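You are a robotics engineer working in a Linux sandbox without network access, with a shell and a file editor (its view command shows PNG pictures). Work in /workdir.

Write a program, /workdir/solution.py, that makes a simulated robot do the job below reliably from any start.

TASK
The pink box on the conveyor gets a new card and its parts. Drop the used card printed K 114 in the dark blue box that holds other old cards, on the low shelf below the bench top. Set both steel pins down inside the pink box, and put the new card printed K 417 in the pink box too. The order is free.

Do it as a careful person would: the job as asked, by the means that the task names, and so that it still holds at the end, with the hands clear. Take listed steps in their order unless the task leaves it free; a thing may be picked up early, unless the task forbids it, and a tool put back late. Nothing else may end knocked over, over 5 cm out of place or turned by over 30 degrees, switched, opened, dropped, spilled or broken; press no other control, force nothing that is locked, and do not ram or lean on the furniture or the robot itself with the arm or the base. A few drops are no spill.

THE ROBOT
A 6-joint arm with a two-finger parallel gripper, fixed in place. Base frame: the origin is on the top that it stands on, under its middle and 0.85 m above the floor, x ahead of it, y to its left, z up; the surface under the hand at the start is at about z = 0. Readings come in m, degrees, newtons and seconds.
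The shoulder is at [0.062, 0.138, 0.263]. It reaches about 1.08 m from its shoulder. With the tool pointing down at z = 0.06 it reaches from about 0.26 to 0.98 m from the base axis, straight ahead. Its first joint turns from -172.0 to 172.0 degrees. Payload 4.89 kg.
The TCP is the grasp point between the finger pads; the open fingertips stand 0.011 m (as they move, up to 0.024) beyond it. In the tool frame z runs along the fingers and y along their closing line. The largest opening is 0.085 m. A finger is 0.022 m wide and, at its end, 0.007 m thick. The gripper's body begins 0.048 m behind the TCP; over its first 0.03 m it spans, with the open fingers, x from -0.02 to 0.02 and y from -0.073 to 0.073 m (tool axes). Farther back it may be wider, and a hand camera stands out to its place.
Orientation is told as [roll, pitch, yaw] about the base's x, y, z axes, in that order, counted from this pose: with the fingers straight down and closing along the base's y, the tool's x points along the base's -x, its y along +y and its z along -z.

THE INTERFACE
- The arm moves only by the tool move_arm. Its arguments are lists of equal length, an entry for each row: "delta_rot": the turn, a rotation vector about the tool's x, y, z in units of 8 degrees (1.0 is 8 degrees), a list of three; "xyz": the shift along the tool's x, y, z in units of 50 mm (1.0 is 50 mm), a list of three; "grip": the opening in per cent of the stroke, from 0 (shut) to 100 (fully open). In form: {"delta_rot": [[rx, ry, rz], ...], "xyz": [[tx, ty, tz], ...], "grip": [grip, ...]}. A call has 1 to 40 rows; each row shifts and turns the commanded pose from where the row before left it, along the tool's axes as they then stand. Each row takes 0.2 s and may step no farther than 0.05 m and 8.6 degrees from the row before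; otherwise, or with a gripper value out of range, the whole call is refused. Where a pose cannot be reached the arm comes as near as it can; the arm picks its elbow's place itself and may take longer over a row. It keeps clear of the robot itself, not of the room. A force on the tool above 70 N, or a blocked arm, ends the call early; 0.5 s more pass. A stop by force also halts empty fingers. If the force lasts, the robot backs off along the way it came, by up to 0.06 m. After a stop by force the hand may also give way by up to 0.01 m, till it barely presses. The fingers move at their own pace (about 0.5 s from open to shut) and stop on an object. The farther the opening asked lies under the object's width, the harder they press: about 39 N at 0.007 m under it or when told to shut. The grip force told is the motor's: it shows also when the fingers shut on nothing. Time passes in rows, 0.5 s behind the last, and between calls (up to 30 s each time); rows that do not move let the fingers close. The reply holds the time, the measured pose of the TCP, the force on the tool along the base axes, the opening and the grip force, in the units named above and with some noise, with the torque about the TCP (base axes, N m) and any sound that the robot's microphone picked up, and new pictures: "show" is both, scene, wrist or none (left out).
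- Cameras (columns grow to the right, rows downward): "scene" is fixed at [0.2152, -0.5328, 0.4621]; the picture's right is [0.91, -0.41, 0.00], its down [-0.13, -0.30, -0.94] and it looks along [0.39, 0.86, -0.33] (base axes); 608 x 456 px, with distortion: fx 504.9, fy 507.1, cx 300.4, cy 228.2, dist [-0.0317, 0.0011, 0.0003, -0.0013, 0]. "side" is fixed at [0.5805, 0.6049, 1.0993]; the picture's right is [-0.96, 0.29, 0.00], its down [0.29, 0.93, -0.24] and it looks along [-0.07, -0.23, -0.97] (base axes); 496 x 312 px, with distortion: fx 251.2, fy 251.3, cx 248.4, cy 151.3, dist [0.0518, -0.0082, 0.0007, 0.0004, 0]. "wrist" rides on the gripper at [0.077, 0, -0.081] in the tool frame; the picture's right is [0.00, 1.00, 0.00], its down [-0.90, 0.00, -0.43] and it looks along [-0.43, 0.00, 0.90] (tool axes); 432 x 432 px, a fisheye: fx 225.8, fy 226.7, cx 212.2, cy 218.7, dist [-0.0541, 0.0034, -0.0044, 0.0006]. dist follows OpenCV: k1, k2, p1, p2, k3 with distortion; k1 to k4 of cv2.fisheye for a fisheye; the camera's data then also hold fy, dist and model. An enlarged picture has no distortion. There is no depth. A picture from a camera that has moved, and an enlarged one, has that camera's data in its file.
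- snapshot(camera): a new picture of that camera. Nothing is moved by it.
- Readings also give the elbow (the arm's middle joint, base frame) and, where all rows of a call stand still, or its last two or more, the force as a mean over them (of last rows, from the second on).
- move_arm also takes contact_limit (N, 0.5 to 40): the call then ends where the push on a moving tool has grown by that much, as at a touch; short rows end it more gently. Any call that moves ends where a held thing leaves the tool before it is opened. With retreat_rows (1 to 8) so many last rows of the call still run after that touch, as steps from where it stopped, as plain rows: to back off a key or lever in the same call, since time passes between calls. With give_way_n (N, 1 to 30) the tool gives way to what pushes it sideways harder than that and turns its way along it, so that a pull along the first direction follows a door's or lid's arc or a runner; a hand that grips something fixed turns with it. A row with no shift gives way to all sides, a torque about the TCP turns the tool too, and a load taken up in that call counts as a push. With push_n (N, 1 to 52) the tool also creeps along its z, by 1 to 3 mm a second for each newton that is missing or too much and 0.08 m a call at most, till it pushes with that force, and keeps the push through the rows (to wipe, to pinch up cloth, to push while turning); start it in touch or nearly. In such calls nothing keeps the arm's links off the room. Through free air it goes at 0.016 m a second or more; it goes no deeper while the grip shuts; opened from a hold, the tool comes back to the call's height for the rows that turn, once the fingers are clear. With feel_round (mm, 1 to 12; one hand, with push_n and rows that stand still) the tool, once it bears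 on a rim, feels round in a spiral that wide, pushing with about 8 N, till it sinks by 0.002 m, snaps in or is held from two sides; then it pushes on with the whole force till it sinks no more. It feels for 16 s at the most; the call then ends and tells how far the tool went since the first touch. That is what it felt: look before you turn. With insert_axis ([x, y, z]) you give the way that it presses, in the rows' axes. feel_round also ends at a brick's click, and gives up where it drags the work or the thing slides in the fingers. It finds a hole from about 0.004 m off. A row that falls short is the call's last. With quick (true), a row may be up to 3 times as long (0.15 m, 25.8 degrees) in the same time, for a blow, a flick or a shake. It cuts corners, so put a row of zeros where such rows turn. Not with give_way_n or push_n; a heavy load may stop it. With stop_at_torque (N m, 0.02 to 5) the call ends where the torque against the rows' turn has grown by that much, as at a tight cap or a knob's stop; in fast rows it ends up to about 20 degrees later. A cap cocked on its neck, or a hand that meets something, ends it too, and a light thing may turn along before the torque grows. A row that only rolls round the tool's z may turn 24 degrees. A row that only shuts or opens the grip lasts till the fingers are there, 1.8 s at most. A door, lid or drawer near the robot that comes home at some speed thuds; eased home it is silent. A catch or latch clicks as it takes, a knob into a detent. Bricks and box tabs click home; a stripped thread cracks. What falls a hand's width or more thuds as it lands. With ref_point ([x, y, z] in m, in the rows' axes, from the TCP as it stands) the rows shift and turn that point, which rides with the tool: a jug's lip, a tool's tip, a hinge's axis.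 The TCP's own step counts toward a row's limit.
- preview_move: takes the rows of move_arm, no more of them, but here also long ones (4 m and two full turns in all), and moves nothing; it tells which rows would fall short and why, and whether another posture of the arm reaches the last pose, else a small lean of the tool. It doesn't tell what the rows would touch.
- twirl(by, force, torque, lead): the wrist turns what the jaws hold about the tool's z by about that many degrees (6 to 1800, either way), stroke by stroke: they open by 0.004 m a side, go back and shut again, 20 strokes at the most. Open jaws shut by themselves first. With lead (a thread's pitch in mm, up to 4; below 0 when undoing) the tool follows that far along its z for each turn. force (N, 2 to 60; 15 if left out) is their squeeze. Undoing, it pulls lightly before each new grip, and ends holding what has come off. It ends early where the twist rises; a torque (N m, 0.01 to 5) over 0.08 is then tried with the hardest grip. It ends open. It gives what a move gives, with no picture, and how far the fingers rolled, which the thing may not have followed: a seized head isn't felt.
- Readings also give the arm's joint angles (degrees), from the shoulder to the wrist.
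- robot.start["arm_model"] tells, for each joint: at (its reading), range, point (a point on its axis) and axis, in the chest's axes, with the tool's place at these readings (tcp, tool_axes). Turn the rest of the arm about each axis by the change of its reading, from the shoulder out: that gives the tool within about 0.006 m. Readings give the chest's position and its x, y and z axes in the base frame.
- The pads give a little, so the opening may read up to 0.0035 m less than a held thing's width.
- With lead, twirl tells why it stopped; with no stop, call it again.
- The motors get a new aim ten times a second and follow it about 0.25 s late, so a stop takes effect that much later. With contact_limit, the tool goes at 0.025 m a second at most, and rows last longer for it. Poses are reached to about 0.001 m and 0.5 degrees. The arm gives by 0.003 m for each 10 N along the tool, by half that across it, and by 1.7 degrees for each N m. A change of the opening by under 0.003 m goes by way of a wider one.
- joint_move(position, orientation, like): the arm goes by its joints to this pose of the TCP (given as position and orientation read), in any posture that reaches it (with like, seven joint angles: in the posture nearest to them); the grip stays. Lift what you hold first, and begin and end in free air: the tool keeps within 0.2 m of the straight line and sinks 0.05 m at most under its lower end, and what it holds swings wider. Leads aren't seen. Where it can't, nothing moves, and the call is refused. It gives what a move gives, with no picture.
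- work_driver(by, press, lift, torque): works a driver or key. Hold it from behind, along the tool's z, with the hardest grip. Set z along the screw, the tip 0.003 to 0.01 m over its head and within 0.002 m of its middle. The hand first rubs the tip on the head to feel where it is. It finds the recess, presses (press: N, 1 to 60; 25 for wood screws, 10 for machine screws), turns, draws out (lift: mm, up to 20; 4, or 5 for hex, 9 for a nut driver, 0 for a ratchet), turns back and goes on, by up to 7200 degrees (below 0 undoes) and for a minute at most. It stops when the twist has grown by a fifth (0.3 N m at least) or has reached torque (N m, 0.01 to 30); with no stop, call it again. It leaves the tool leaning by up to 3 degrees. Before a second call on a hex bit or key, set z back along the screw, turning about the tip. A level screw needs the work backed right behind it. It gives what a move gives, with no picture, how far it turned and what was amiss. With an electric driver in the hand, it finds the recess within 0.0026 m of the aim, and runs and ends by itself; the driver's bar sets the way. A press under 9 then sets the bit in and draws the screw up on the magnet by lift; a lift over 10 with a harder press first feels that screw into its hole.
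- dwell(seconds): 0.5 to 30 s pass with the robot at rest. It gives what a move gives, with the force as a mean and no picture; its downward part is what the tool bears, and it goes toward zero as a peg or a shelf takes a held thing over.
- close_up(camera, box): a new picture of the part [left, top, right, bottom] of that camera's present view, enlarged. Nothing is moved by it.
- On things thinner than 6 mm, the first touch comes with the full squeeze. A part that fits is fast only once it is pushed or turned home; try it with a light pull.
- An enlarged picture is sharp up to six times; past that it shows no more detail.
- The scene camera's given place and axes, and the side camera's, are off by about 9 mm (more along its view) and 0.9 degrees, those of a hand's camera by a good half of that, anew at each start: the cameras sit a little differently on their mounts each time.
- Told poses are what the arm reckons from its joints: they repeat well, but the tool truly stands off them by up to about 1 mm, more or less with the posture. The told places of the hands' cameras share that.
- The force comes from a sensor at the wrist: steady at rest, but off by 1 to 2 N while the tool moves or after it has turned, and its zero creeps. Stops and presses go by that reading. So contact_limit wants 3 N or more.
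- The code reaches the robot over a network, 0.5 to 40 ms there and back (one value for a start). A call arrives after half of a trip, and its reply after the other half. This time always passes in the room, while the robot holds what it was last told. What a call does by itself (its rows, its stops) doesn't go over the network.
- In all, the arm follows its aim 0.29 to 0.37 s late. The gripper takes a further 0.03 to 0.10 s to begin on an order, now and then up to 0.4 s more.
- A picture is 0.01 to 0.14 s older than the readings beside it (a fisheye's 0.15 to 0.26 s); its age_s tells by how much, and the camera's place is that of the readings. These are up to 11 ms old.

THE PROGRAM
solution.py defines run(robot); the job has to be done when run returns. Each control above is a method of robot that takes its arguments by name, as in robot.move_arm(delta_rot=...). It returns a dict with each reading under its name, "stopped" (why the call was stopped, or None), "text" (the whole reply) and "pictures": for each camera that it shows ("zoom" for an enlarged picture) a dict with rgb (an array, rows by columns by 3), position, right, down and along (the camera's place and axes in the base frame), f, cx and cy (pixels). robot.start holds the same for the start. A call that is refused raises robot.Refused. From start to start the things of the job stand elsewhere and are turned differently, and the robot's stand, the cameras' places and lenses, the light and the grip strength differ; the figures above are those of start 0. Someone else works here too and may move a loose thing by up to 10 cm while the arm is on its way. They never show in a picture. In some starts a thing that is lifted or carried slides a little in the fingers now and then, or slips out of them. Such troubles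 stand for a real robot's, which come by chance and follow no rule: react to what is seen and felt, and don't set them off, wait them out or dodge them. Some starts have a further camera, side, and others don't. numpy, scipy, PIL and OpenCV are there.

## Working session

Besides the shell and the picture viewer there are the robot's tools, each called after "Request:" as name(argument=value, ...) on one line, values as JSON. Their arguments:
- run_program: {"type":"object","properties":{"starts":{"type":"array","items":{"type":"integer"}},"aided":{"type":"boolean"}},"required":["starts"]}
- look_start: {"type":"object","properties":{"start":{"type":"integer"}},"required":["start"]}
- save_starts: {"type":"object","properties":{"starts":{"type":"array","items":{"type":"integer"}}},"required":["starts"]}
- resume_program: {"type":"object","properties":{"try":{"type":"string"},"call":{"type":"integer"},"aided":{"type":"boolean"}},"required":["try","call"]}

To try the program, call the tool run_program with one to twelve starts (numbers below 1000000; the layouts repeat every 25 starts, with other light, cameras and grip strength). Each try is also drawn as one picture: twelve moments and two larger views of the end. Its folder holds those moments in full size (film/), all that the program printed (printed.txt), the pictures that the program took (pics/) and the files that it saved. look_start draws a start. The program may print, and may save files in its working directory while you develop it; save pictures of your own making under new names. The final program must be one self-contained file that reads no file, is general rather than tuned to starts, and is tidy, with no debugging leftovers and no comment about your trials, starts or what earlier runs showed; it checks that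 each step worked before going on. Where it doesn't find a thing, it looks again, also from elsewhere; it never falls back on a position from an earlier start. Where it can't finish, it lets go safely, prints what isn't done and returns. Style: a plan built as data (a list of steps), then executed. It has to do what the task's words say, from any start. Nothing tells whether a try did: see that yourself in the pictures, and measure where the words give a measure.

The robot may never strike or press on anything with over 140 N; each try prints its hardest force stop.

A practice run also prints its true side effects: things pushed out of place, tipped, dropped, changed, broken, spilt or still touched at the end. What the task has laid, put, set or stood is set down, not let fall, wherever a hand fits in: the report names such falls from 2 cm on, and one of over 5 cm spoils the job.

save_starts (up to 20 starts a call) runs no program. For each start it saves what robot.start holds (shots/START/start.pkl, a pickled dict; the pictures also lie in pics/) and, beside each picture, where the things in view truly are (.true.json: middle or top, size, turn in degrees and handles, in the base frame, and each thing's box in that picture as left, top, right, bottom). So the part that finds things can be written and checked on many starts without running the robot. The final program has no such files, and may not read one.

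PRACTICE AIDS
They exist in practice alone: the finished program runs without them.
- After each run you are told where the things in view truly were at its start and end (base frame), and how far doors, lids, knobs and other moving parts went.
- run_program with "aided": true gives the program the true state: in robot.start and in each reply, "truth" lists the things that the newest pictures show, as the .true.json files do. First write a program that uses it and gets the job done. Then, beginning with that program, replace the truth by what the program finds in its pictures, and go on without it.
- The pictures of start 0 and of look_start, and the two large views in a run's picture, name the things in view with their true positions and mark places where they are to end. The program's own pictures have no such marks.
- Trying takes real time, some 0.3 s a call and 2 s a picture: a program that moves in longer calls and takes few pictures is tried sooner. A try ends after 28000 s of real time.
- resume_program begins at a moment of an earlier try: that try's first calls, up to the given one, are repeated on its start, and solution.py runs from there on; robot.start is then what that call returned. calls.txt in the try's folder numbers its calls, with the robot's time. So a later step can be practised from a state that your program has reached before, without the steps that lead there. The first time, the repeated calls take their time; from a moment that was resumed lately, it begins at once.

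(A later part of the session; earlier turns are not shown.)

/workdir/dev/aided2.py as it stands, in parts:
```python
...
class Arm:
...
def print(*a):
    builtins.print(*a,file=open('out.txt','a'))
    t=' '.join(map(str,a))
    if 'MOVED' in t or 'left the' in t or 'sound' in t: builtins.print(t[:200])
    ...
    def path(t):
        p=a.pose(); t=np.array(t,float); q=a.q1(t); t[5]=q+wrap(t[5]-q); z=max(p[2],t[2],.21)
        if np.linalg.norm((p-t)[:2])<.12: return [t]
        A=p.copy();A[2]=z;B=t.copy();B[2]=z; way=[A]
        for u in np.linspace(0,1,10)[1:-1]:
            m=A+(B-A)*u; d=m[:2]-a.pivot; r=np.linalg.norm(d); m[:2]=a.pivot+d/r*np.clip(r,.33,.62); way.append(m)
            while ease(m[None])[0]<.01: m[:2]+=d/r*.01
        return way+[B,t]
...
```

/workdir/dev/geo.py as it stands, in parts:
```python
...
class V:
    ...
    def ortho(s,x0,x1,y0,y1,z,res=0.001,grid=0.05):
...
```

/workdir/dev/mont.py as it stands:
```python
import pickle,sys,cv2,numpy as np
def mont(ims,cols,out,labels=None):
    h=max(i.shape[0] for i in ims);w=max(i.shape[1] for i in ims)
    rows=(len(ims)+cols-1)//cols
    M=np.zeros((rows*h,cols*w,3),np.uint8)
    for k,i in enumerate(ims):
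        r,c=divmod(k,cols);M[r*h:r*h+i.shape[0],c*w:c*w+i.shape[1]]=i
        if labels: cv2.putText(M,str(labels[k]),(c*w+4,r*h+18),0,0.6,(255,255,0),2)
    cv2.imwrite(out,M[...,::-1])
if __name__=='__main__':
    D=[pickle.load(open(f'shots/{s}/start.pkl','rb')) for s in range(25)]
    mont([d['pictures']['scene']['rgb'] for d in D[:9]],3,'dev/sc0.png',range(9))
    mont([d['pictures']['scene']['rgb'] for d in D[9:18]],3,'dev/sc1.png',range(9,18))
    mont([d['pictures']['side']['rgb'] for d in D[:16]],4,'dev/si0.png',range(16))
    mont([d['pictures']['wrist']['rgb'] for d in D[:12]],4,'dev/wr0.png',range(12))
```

```bash
cd /workdir; for s in 107 121 123; do echo == $s; grep -v "force on the tool\|steel pin" runs/011_start$s/out.txt | cut -c1-230; done; echo; grep -A3 -B3 "left the" runs/011_start108/out.txt | cut -c1-230; grep -h "^over\|^pre" runs/011_*/out.txt | grep card | cut -c1-200
```

```text
== 107
no [0.25  0.377 0.28 ] 90.0 would fall short: row 13, 14 (row 13: the arm would meet the robot's body; short by 0.016 m and 2.0 degrees; no clear po
no [0.31  0.377 0.28 ] 90.0 would fall short: row 12, 13 (row 12: the arm would meet the robot's body; short by 0.034 m and 3.0 degrees; no clear po
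no [0.67  0.244 0.185] 0.0 would fall short: row 3 (row 3: the arm would meet the robot's body; short by 0.028 m and 0.0 degrees; another posture o
== 121
grip 36.1 used card [([0.67, 0.244, 0.131], 0.0, 1)] tcp [0.645 0.244 0.129] 0.0685 3.0
lift 37.9 used card [([0.67, 0.244, 0.221], 0.0, 1)] tcp [0.645 0.244 0.22 ] 0.0685 3.3
gap 41.6 used card [([0.349, 0.348, 0.238], 45.0, 1)] tcp [0.33  0.331 0.239] 0.0685 3.0
0.0002 every row is in reach
pre 57.3 used card [([0.2, 0.356, -0.121], 17.0, 2), ([0.207, 0.337, -0.292], 21.0, 0)] tcp [ 0.175  0.35  -0.12 ] 0.0685 3.4
post 58.9 used card [([0.2, 0.358, -0.292], 17.0, 0), ([0.207, 0.337, -0.292], 21.0, 0)] tcp [ 0.175  0.35  -0.12 ] 0.0772 0.1
grip 75.5 box card [([0.67, 0.33, 0.131], 0.0, 1)] tcp [0.67  0.33  0.129] 0.0685 3.2
lift 77.3 box card [([0.67, 0.33, 0.219], 0.0, 0)] tcp [0.67 0.33 0.22] 0.0685 3.0
over 82.8 box card [([0.161, 0.702, 0.237], 90.0, 0)] tcp [0.161 0.702 0.237] 0.0685 3.4
laid 90.6 box card [([0.16, 0.7, 0.004], 90.0, 0)] tcp [0.161 0.7   0.24 ] 0.0793 0.1
== 123
no [0.25  0.377 0.28 ] 90.0 would fall short: row 13, 14 (row 13: the arm would meet the robot's body; short by 0.035 m and 3.0 degrees; no clear po
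no [0.31  0.377 0.28 ] 90.0 would fall short: row 12, 13 (row 12: the arm would meet the robot's body; short by 0.023 m and 2.0 degrees; no clear po
no [0.19  0.377 0.28 ] 90.0 would fall short: row 14, 15 (row 14: the arm would meet the robot's body; short by 0.012 m and 2.0 degrees; no clear po
no [0.195 0.337 0.08 ] 90.0 would fall short: row 8, 9, 10, 11 (row 8: the arm would meet the robot's body; short by 0.026 m and 0.0 degrees; anothe
no [0.245 0.337 0.08 ] 90.0 would fall short: row 8, 9, 10, 11, 12, 13 (row 8: the arm would meet the robot's body; short by 0.059 m and 0.0 degrees
no [0.145 0.337 0.08 ] 90.0 would fall short: row 9 (row 9: the arm would meet the robot's body; short by 0.02 m and 0.0 degrees; another posture of
no [0.295 0.337 0.08 ] 90.0 would fall short: row 6 (row 6: the arm would meet the robot's body; short by 0.02 m and 0.0 degrees; no clear posture r
grip 41.2 used card [([0.67, 0.244, 0.131], 0.0, 1)] tcp [0.644 0.244 0.129] 0.0684 3.0
lift 43.0 used card [([0.67, 0.243, 0.22], 1.0, 1)] tcp [0.645 0.244 0.219] 0.068 3.3
gap 48.4 used card [([0.348, 0.347, 0.24], 45.0, 1)] tcp [0.33 0.33 0.24] 0.0684 3.5
0.0005 would fall short: row 1, 2, 3, 4, 5, 6, 7, 8, 9, 10, 11, 12 (row 1: the arm would meet the robot's body; short by 0.017 m and 2.0 degrees; another pos
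0.0005 would fall short: row 1, 2, 3, 4, 5, 6, 7, 8, 9, 10, 11, 12, 13, 14 (row 1: the arm would meet the robot's body; short by 0.018 m and 2.0 degrees; ano
0.0011 would fall short: row 2, 3, 4, 5, 6, 7, 8, 9, 10, 11, 12, 13, 14, 15, 16, 17, 18, 19, 20 (row 2: the arm would meet the robot's body; short by 0.006 m
0.0011 would fall short: row 2, 3, 4, 5, 6, 7, 8, 9, 10, 11, 12, 13, 14, 15, 16, 17, 18, 19, 20 (row 2: the arm would meet the robot's body; short by 0.014 m
go 53.4 [2.40000e-02 3.15000e-01 2.20000e-01 4.98500e+00 9.35700e+00 1.43156e+02] err [ 1.58000e-01 -1.00000e-01  2.00000e-02 -4.88500e+00 -9.15700e+00
 -1.40956e+02]  [-4.0, -0.7, -1.1] 0.0684 2.9 []
go 54.2 [ 3.00000e-02  3.14000e-01 -7.60000e-02  5.04900e+00  9.47800e+00
  1.43156e+02] err [ 1.53000e-01 -1.00000e-01  3.16000e-01 -4.94900e+00 -9.27800e+00
 -1.40956e+02]  [-3.8, -0.8, -0.8] 0.0684 3.4 []
go 55.1 [ 1.21000e-01  3.07000e-01 -1.04000e-01  5.63800e+00  1.05820e+01
  1.53717e+02] err [ 6.20000e-02 -9.30000e-02  3.44000e-01 -5.53800e+00 -1.03820e+01
 -1.51517e+02]  [-0.1, 0.4, 0.1] 0.0684 3.0 []
pre 55.1 used card [([0.345, 0.349, 0.241], 48.0, 1)] tcp [0.328 0.33  0.24 ] 0.0684 3.0
post 56.7 used card [([0.342, 0.347, -0.151], 43.0, 1)] tcp [0.328 0.33  0.24 ] 0.078 0.1
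go 57.6 [ 3.00000e-02  3.14000e-01 -7.60000e-02  5.04900e+00  9.47800e+00
  1.43156e+02] err [ 1.53000e-01 -1.00000e-01  3.16000e-01 -4.94900e+00 -9.27800e+00
 -1.40956e+02]  [-0.2, 0.2, -0.1] 0.078 0.0 []
go 58.5 [2.40000e-02 3.15000e-01 2.20000e-01 4.98500e+00 9.35700e+00 1.43156e+02] err [ 1.58000e-01 -1.00000e-01  2.00000e-02 -4.88500e+00 -9.15700e+00
 -1.40956e+02]  [-0.1, 0.4, 0.3] 0.0852 0.1 []
no [0.195 0.337 0.08 ] 90.0 would fall short: row 1, 2, 3, 4, 5, 6, 7, 8, 9, 10, 11 (row 1: the arm would meet the robot's body; short by 0.019 m an
no [0.245 0.337 0.08 ] 90.0 would fall short: row 1, 2, 3, 4, 5 (row 1: the arm would meet the robot's body; short by 0.02 m and 5.0 degrees; anothe
no [0.145 0.337 0.08 ] 90.0 would fall short: row 1, 2, 3, 4, 5, 6, 7, 8, 9, 10, 11 (row 1: the arm would meet the robot's body; short by 0.019 m an
no [0.295 0.337 0.08 ] 90.0 would fall short: row 1, 2, 3, 4, 5 (row 1: the arm would meet the robot's body; short by 0.018 m and 5.0 degrees; no cl
no [0.095 0.337 0.08 ] 90.0 would fall short: row 1, 2, 3, 4, 5, 6, 7, 8, 9, 10, 11 (row 1: the arm would meet the robot's body; short by 0.019 m an
no [0.345 0.337 0.08 ] 90.0 would fall short: row 4, 5 (row 4: the arm would meet the robot's body; short by 0.029 m and 8.0 degrees; no clear postu
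no [0.045 0.337 0.08 ] 90.0 would fall short: row 1, 2, 3, 4, 5, 6, 7, 8, 9, 10, 11, 12 (row 1: the arm would meet the robot's body; short by 0.018 

no [0.938 0.204 0.24 ] 0.0 would fall short: row 18, 19 (row 18: joint 3 at its end (1 is at the shoulder); short by 0.004 m and 0.0 degrees; no cl
grip 131.0 steel pin [([0.898, 0.204, 0.027], 47.0, 0), ([0.255, 0.749, 0.027], 52.0, 0)] tcp [0.898 0.205 0.045] 0.0192 36.5
lift 132.8 steel pin [([0.899, 0.204, 0.102], 47.0, 0), ([0.255, 0.749, 0.027], 52.0, 0)] tcp [0.898 0.204 0.12 ] 0.0192 37.5
go 137.8 [  0.675   0.315   0.24    0.    -15.    -45.   ] err [-0.006 -0.422 -0.001  0.1   -0.2   -0.1  ] stopped in row 13: the held thing left the tool; the commanded pose is [-0.3, -0.8, 0.5] 0.0 29.5 []
over 137.8 steel pin [([0.636, 0.343, 0.017], -36.0, 97), ([0.255, 0.749, 0.027], 52.0, 0)] tcp [0.549 0.397 0.24 ] 0.0 29.5
set 145.7 steel pin [([0.636, 0.343, 0.017], -36.0, 97), ([0.255, 0.749, 0.027], 52.0, 0)] tcp [0.256 0.649 0.035] 0.0381 0.1
pre 59.7 used card [([0.298, 0.405, -0.117], 120.0, 7), ([0.295, 0.406, -0.293], 112.0, 0)] tcp [ 0.308  0.382 -0.116] 0.0684 3.4
over 84.0 box card [([0.16, 0.7, 0.239], 90.0, 0)] tcp [0.16  0.7   0.239] 0.0684 3.4
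pre 60.6 used card [([0.33, 0.4, -0.12], 81.0, 2), ([0.334, 0.412, -0.292], 85.0, 0)] tcp [ 0.328  0.375 -0.121] 0.0687 3.3
over 86.8 box card [([0.16, 0.703, 0.239], 90.0, 1)] tcp [0.161 0.702 0.241] 0.0687 3.1
pre 54.6 used card [([0.252, 0.36, -0.072], 10.0, 1), ([0.247, 0.385, -0.292], 193.0, 0)] tcp [ 0.228  0.358 -0.072] 0.0685 3.8
over 78.8 box card [([0.159, 0.701, 0.238], 90.0, 1)] tcp [0.16  0.7   0.238] 0.0685 3.5
pre 55.8 used card [([0.279, 0.386, -0.105], 7.0, 24), ([0.276, 0.387, -0.293], 2.0, 0)] tcp [ 0.254  0.382 -0.102] 0.0683 4.0
over 80.6 box card [([0.159, 0.699, 0.239], 90.0, 4)] tcp [0.159 0.699 0.239] 0.0683 3.5
pre 59.4 used card [([0.22, 0.33, -0.12], 168.0, 1), ([0.216, 0.307, -0.292], 162.0, 1)] tcp [ 0.244  0.326 -0.121] 0.0679 3.6
over 84.5 box card [([0.161, 0.703, 0.238], 90.0, 0)] tcp [0.161 0.702 0.238] 0.0679 3.4
pre 57.0 used card [([0.338, 0.359, -0.12], 94.0, 1), ([0.316, 0.356, -0.292], -81.0, 0)] tcp [ 0.339  0.334 -0.121] 0.0684 3.3
over 80.5 box card [([0.161, 0.704, 0.235], 90.0, 1)] tcp [0.161 0.702 0.236] 0.0684 2.7
pre 59.1 used card [([0.237, 0.399, -0.117], 53.0, 5), ([0.251, 0.403, -0.293], -148.0, 0)] tcp [ 0.222  0.38  -0.116] 0.0683 2.9
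over 83.9 box card [([0.161, 0.701, 0.24], 90.0, 1)] tcp [0.161 0.701 0.24 ] 0.0688 3.4
pre 61.8 used card [([0.22, 0.367, -0.104], 176.0, 16), ([0.223, 0.37, -0.292], 0.0, 0)] tcp [ 0.245  0.366 -0.098] 0.0684 3.2
over 87.0 box card [([0.16, 0.7, 0.238], 90.0, 0)] tcp [0.16  0.7   0.238] 0.0684 3.0
pre 57.3 used card [([0.2, 0.356, -0.121], 17.0, 2), ([0.207, 0.337, -0.292], 21.0, 0)] tcp [ 0.175  0.35  -0.12 ] 0.0685 3.4
over 82.8 box card [([0.161, 0.702, 0.237], 90.0, 0)] tcp [0.161 0.702 0.237] 0.0685 3.4
pre 55.1 used card [([0.345, 0.349, 0.241], 48.0, 1)] tcp [0.328 0.33  0.24 ] 0.0684 3.0
pre 65.9 used card [([0.225, 0.376, -0.125], 88.0, 10), ([0.203, 0.375, -0.292], -88.0, 0)] tcp [ 0.224  0.351 -0.118] 0.0689 3.4
over 92.9 box card [([0.16, 0.702, 0.243], 90.0, 3)] tcp [0.16  0.701 0.243] 0.0693 3.8
```

```bash
cd /workdir && cat > dev/lg.py <<'E'
import pickle,glob,sys,numpy as np,cv2
sys.path.insert(0,'/workdir/dev')
from mont import mont
RUNS=sorted(glob.glob('/workdir/runs/01[01]_start*/log.pkl'))
def load(f): return pickle.load(open(f,'rb'))
def pics(L,tag,cam): return [(e[3]['pictures'][cam],e) for e in L if e[0]==tag and cam in e[3]['pictures']]
def name(f): return f.split('/')[-2]
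if __name__=='__main__':
    tag,cam,i,size=sys.argv[1],sys.argv[2],int(sys.argv[3]),int(sys.argv[4]); ims=[];lb=[]
    for f in RUNS:
        p=pics(load(f),tag,cam)
        if len(p)>i: im=p[i][0]['rgb']; k=size/max(im.shape[:2]); ims.append(cv2.resize(im,None,fx=k,fy=k,interpolation=cv2.INTER_AREA)); lb.append(name(f)[-3:])
    mont(ims[:15],5,'dev/a.png',lb)
E
python dev/lg.py survey wrist 1 330; cp dev/a.png dev/b.png; python dev/lg.py gap wrist 0 330
```

```text
(no output)
```

View /workdir/dev/b.png

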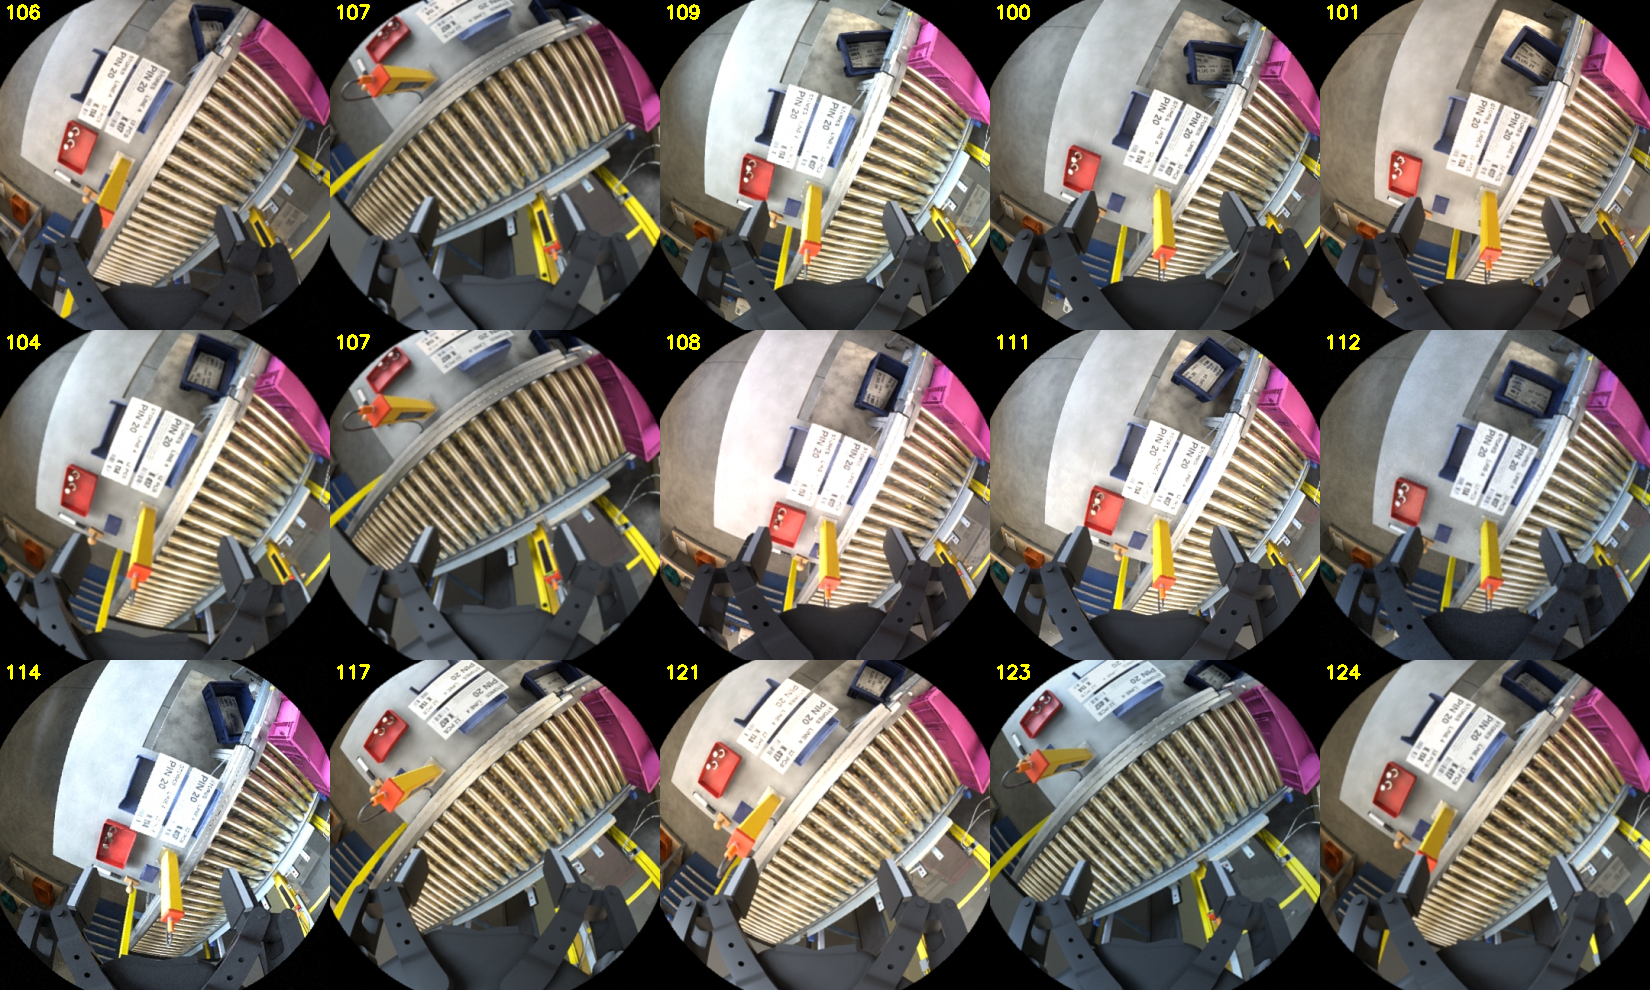

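View /workdir/dev/a.png

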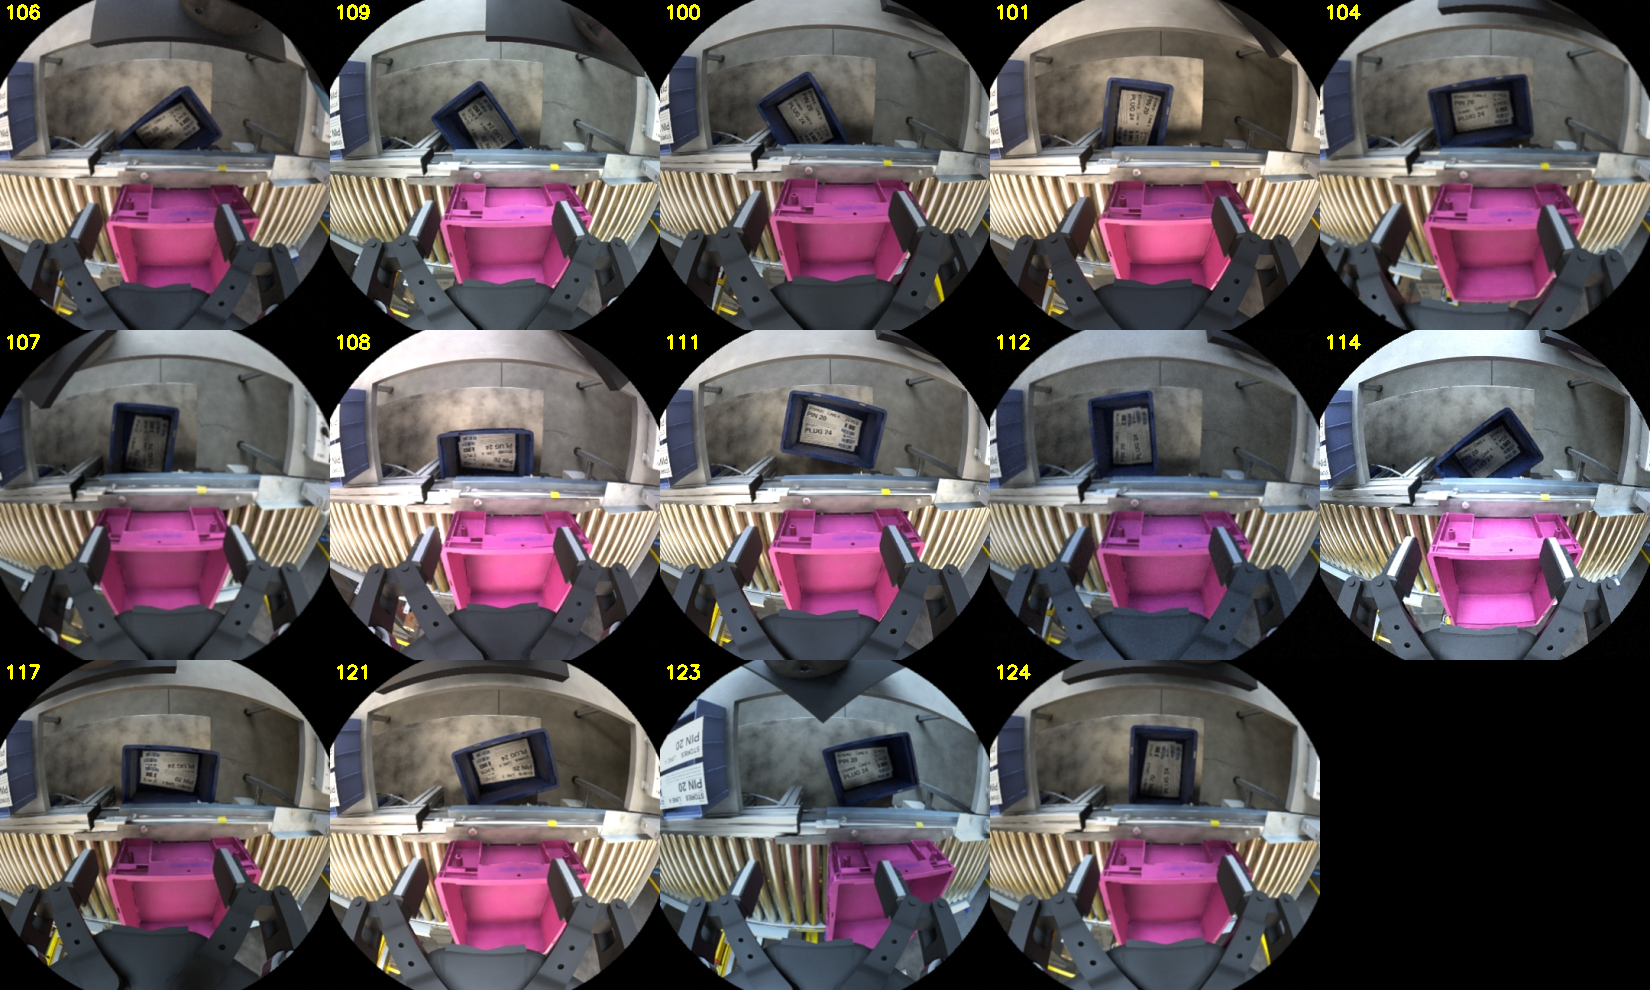

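```bash
cd /workdir && python - <<'E'
import sys; sys.path.insert(0,'dev')
from lg import *
ims=[];lb=[]
for f in RUNS:
    if name(f)[-3:] not in('108','114','112'): continue
    L=load(f)
    for tag,cam,i in(('pink','wrist',0),('cards','wrist',0),('cards','zoom',0),('cards','zoom',2),('hover','wrist',0)):
        im=pics(L,tag,cam)[i][0]['rgb']; k=330/max(im.shape[:2]); ims.append(cv2.resize(im,None,fx=k,fy=k,interpolation=cv2.INTER_AREA)); lb.append(name(f)[-3:]+' %d'%im.shape[0])
mont(ims,5,'dev/a.png',lb)
E
```

```text
(no output)
```

View /workdir/dev/a.png

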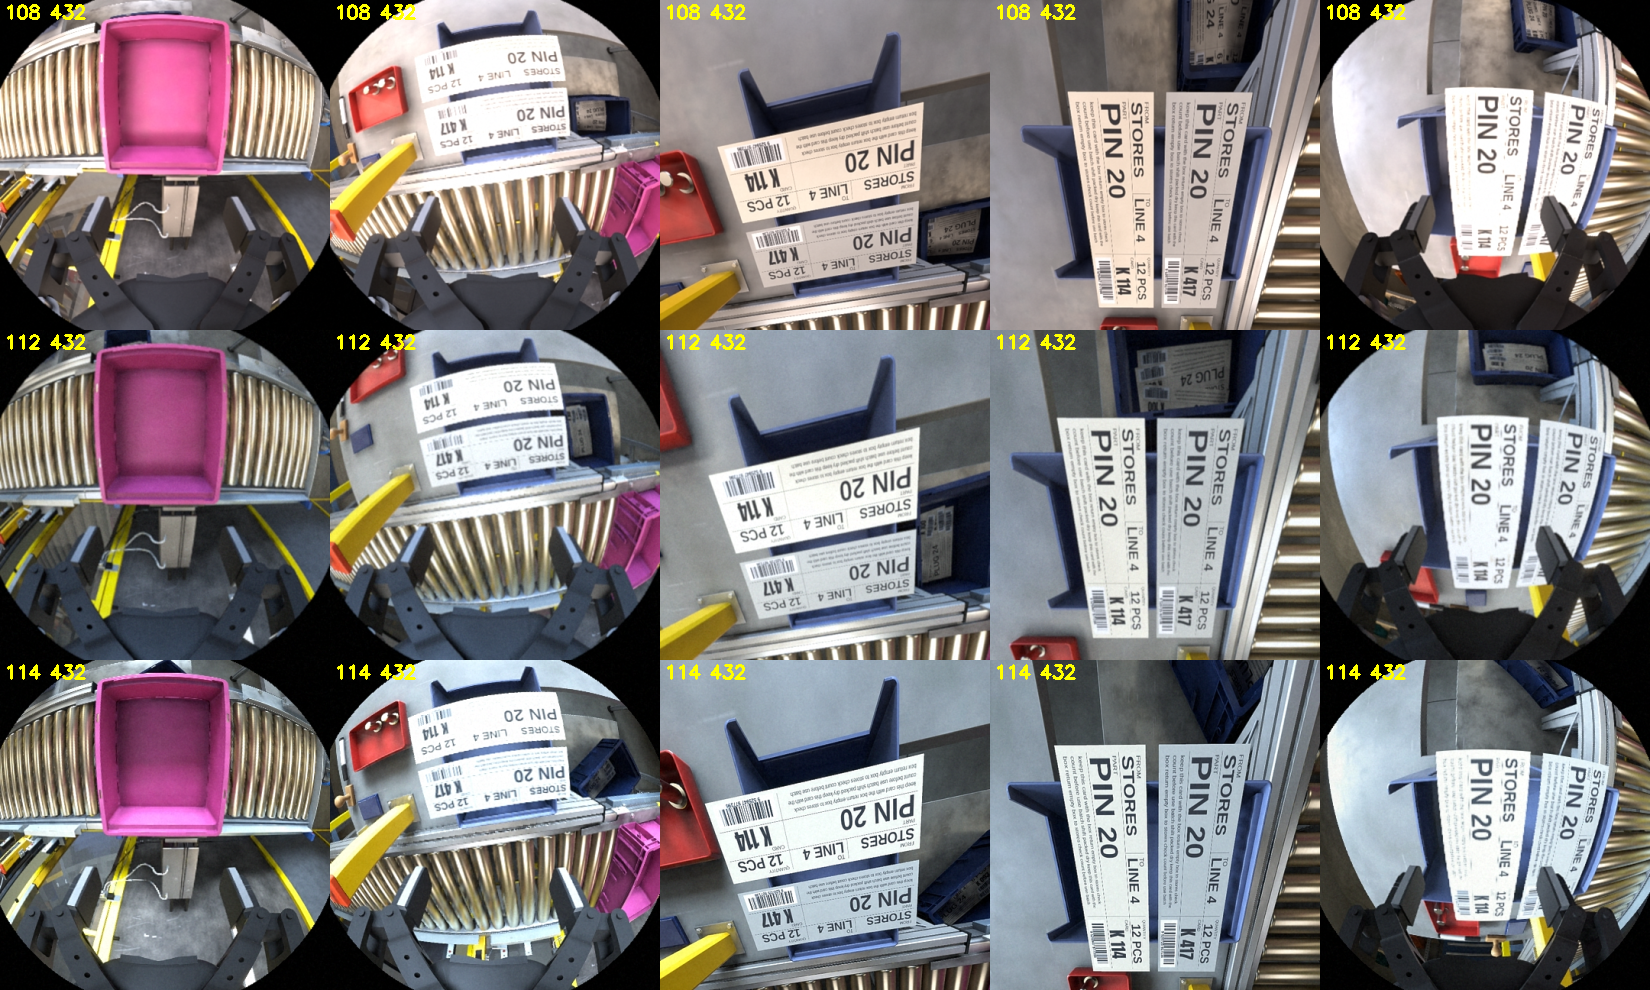

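```bash
cd /workdir && python - <<'E'
import sys; sys.path.insert(0,'dev')
from lg import *
ims=[];lb=[]
for f in RUNS:
    if name(f)[-3:] not in('108','114','112','117'): continue
    L=load(f)
    for tag,cam,i in(('tray','zoom',0),('pins','zoom',0),('pinheld','wrist',0),('dark','zoom',0),('dark2','zoom',0),('end','zoom',0)):
        im=pics(L,tag,cam)[i][0]['rgb']; k=290/max(im.shape[:2]); ims.append(cv2.resize(im,None,fx=k,fy=k,interpolation=cv2.INTER_AREA)); lb.append(name(f)[-3:])
mont(ims,6,'dev/a.png',lb)
E
```

```text
(no output)
```

View /workdir/dev/a.png

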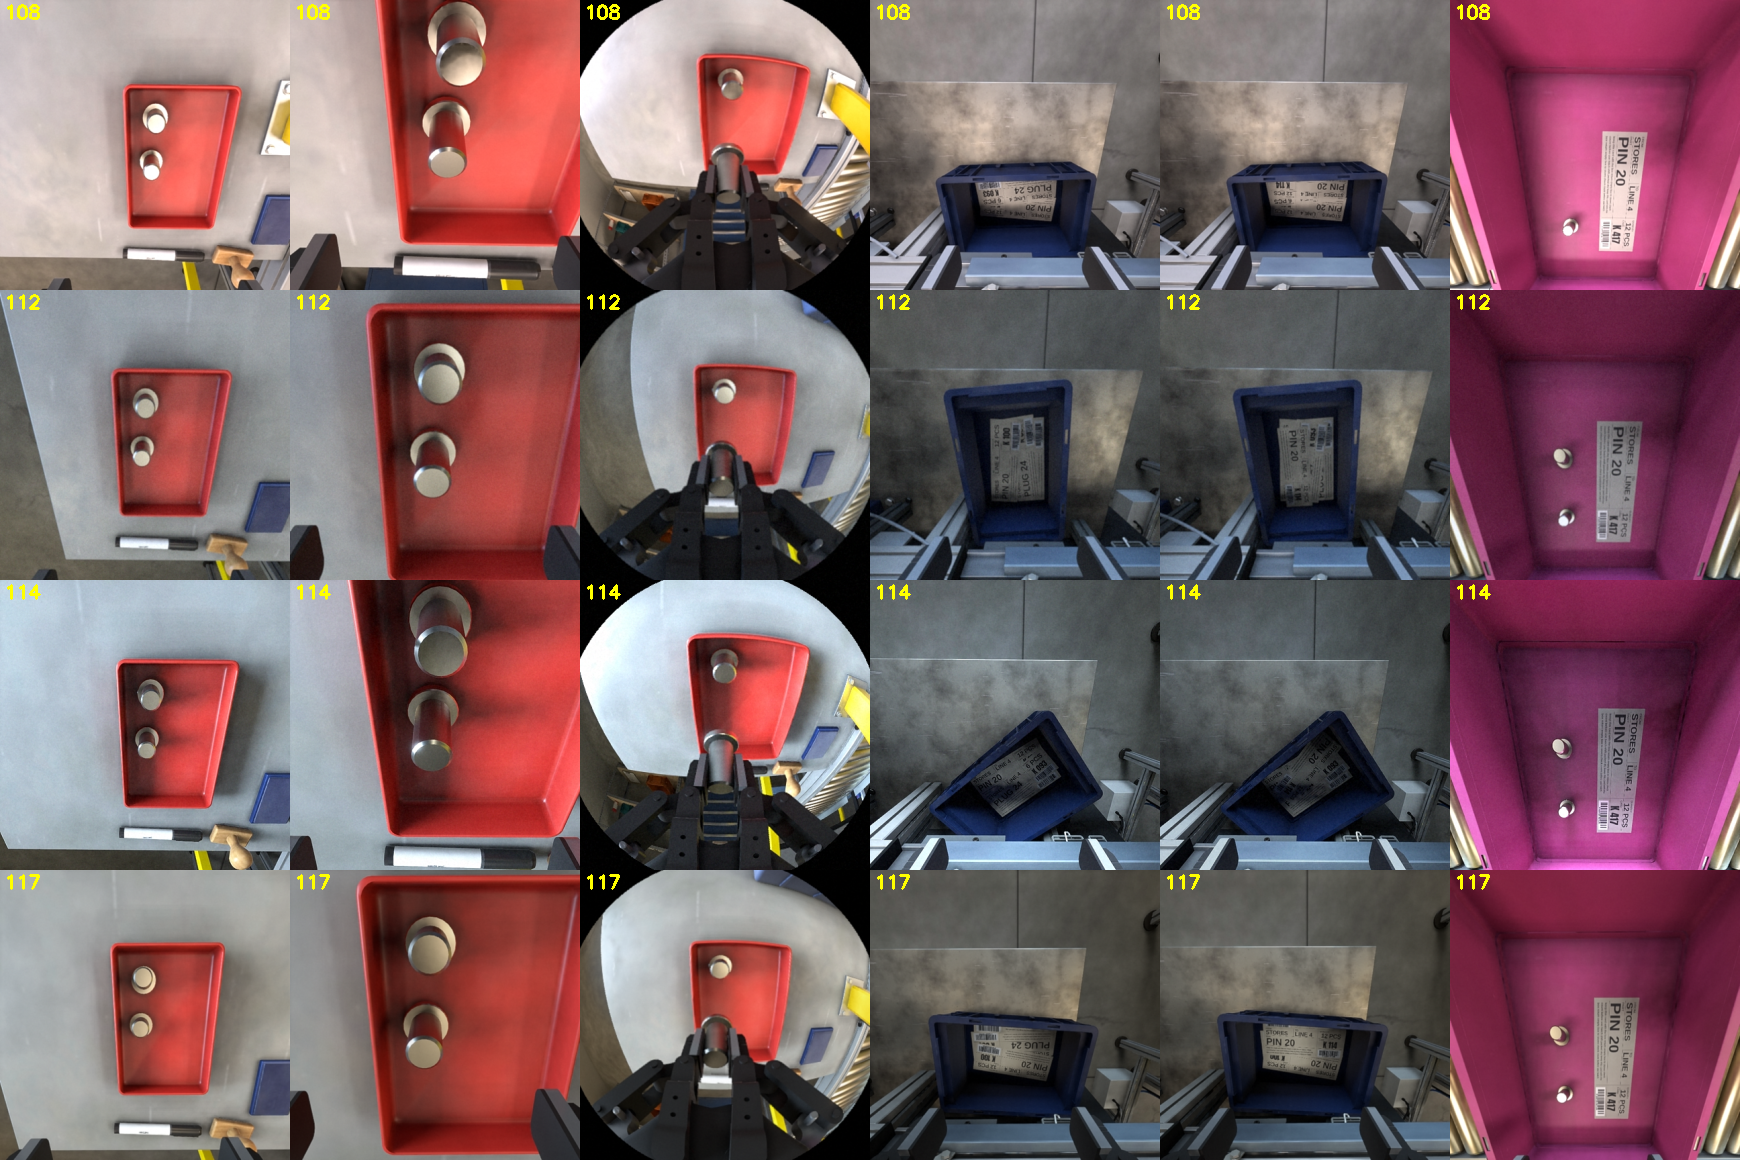

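```bash
cd /workdir && python - <<'E'
import sys; sys.path.insert(0,'dev')
from lg import *; from geo import V
L=load('runs/011_start114/log.pkl')
v=V(pics(L,'cards','zoom')[0][0])
a=v.ortho(.55,.79,.195,.38,.125,res=.0003,grid=0.01)
L=load('runs/011_start112/log.pkl')
v=V(pics(L,'survey','wrist')[1][0])
b=v.ortho(.55,.79,.195,.38,.125,res=.0003,grid=0)
mont([a,b],2,'dev/a.png')
print({k:v for k,v in pics(L,'cards','zoom')[0][0].items() if k!='rgb'})
print([t for t in pics(L,'cards','wrist')[0][1][3]['truth'] if t['name'] in('box card','parts tray','steel pin','parts bin')])
print(pics(L,'cards','zoom')[0][1][3].keys(),pics(L,'cards','wrist')[0][1][3].keys())
E
```

```text
{'position': array([0.6706, 0.2901, 0.3605]), 'right': array([-9.844e-01,  1.758e-01, -6.000e-04]), 'down': array([0.1589, 0.8917, 0.4239]), 'along': array([ 0.0751,  0.4172, -0.9057]), 'f': 236.9, 'cx': 216.4, 'cy': 392.1, 'age_s': 0.219}
[{'name': 'steel pin', 'centre': [0.868, 0.04, 0.027], 'size': [0.03, 0.03, 0.046], 'yaw': 47.0, 'tilt': 0, 'foot_top_z': [0.004, 0.05]}, {'name': 'steel pin', 'centre': [0.918, 0.037, 0.027], 'size': [0.03, 0.03, 0.046], 'yaw': 52.0, 'tilt': 0, 'foot_top_z': [0.004, 0.05]}, {'name': 'box card', 'centre': [0.67, 0.33, 0.125], 'size': [0.21, 0.074, 0.0], 'yaw': 0.0, 'tilt': 0, 'foot_top_z': [0.124, 0.127]}, {'name': 'parts bin', 'centre': [0.661, 0.275, 0.063], 'size': [0.15, 0.235, 0.125], 'yaw': 0.0, 'tilt': 0, 'foot_top_z': [0.0, 0.125], 'handles': [[0.661, 0.161, 0.065]]}]
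dict_keys(['stopped', 'text', '1.05 times; it has an f, cx and cy of its own', 'truth', 'pictures']) dict_keys(['stopped', 'text', 'taken', 'truth', 'pictures'])
```

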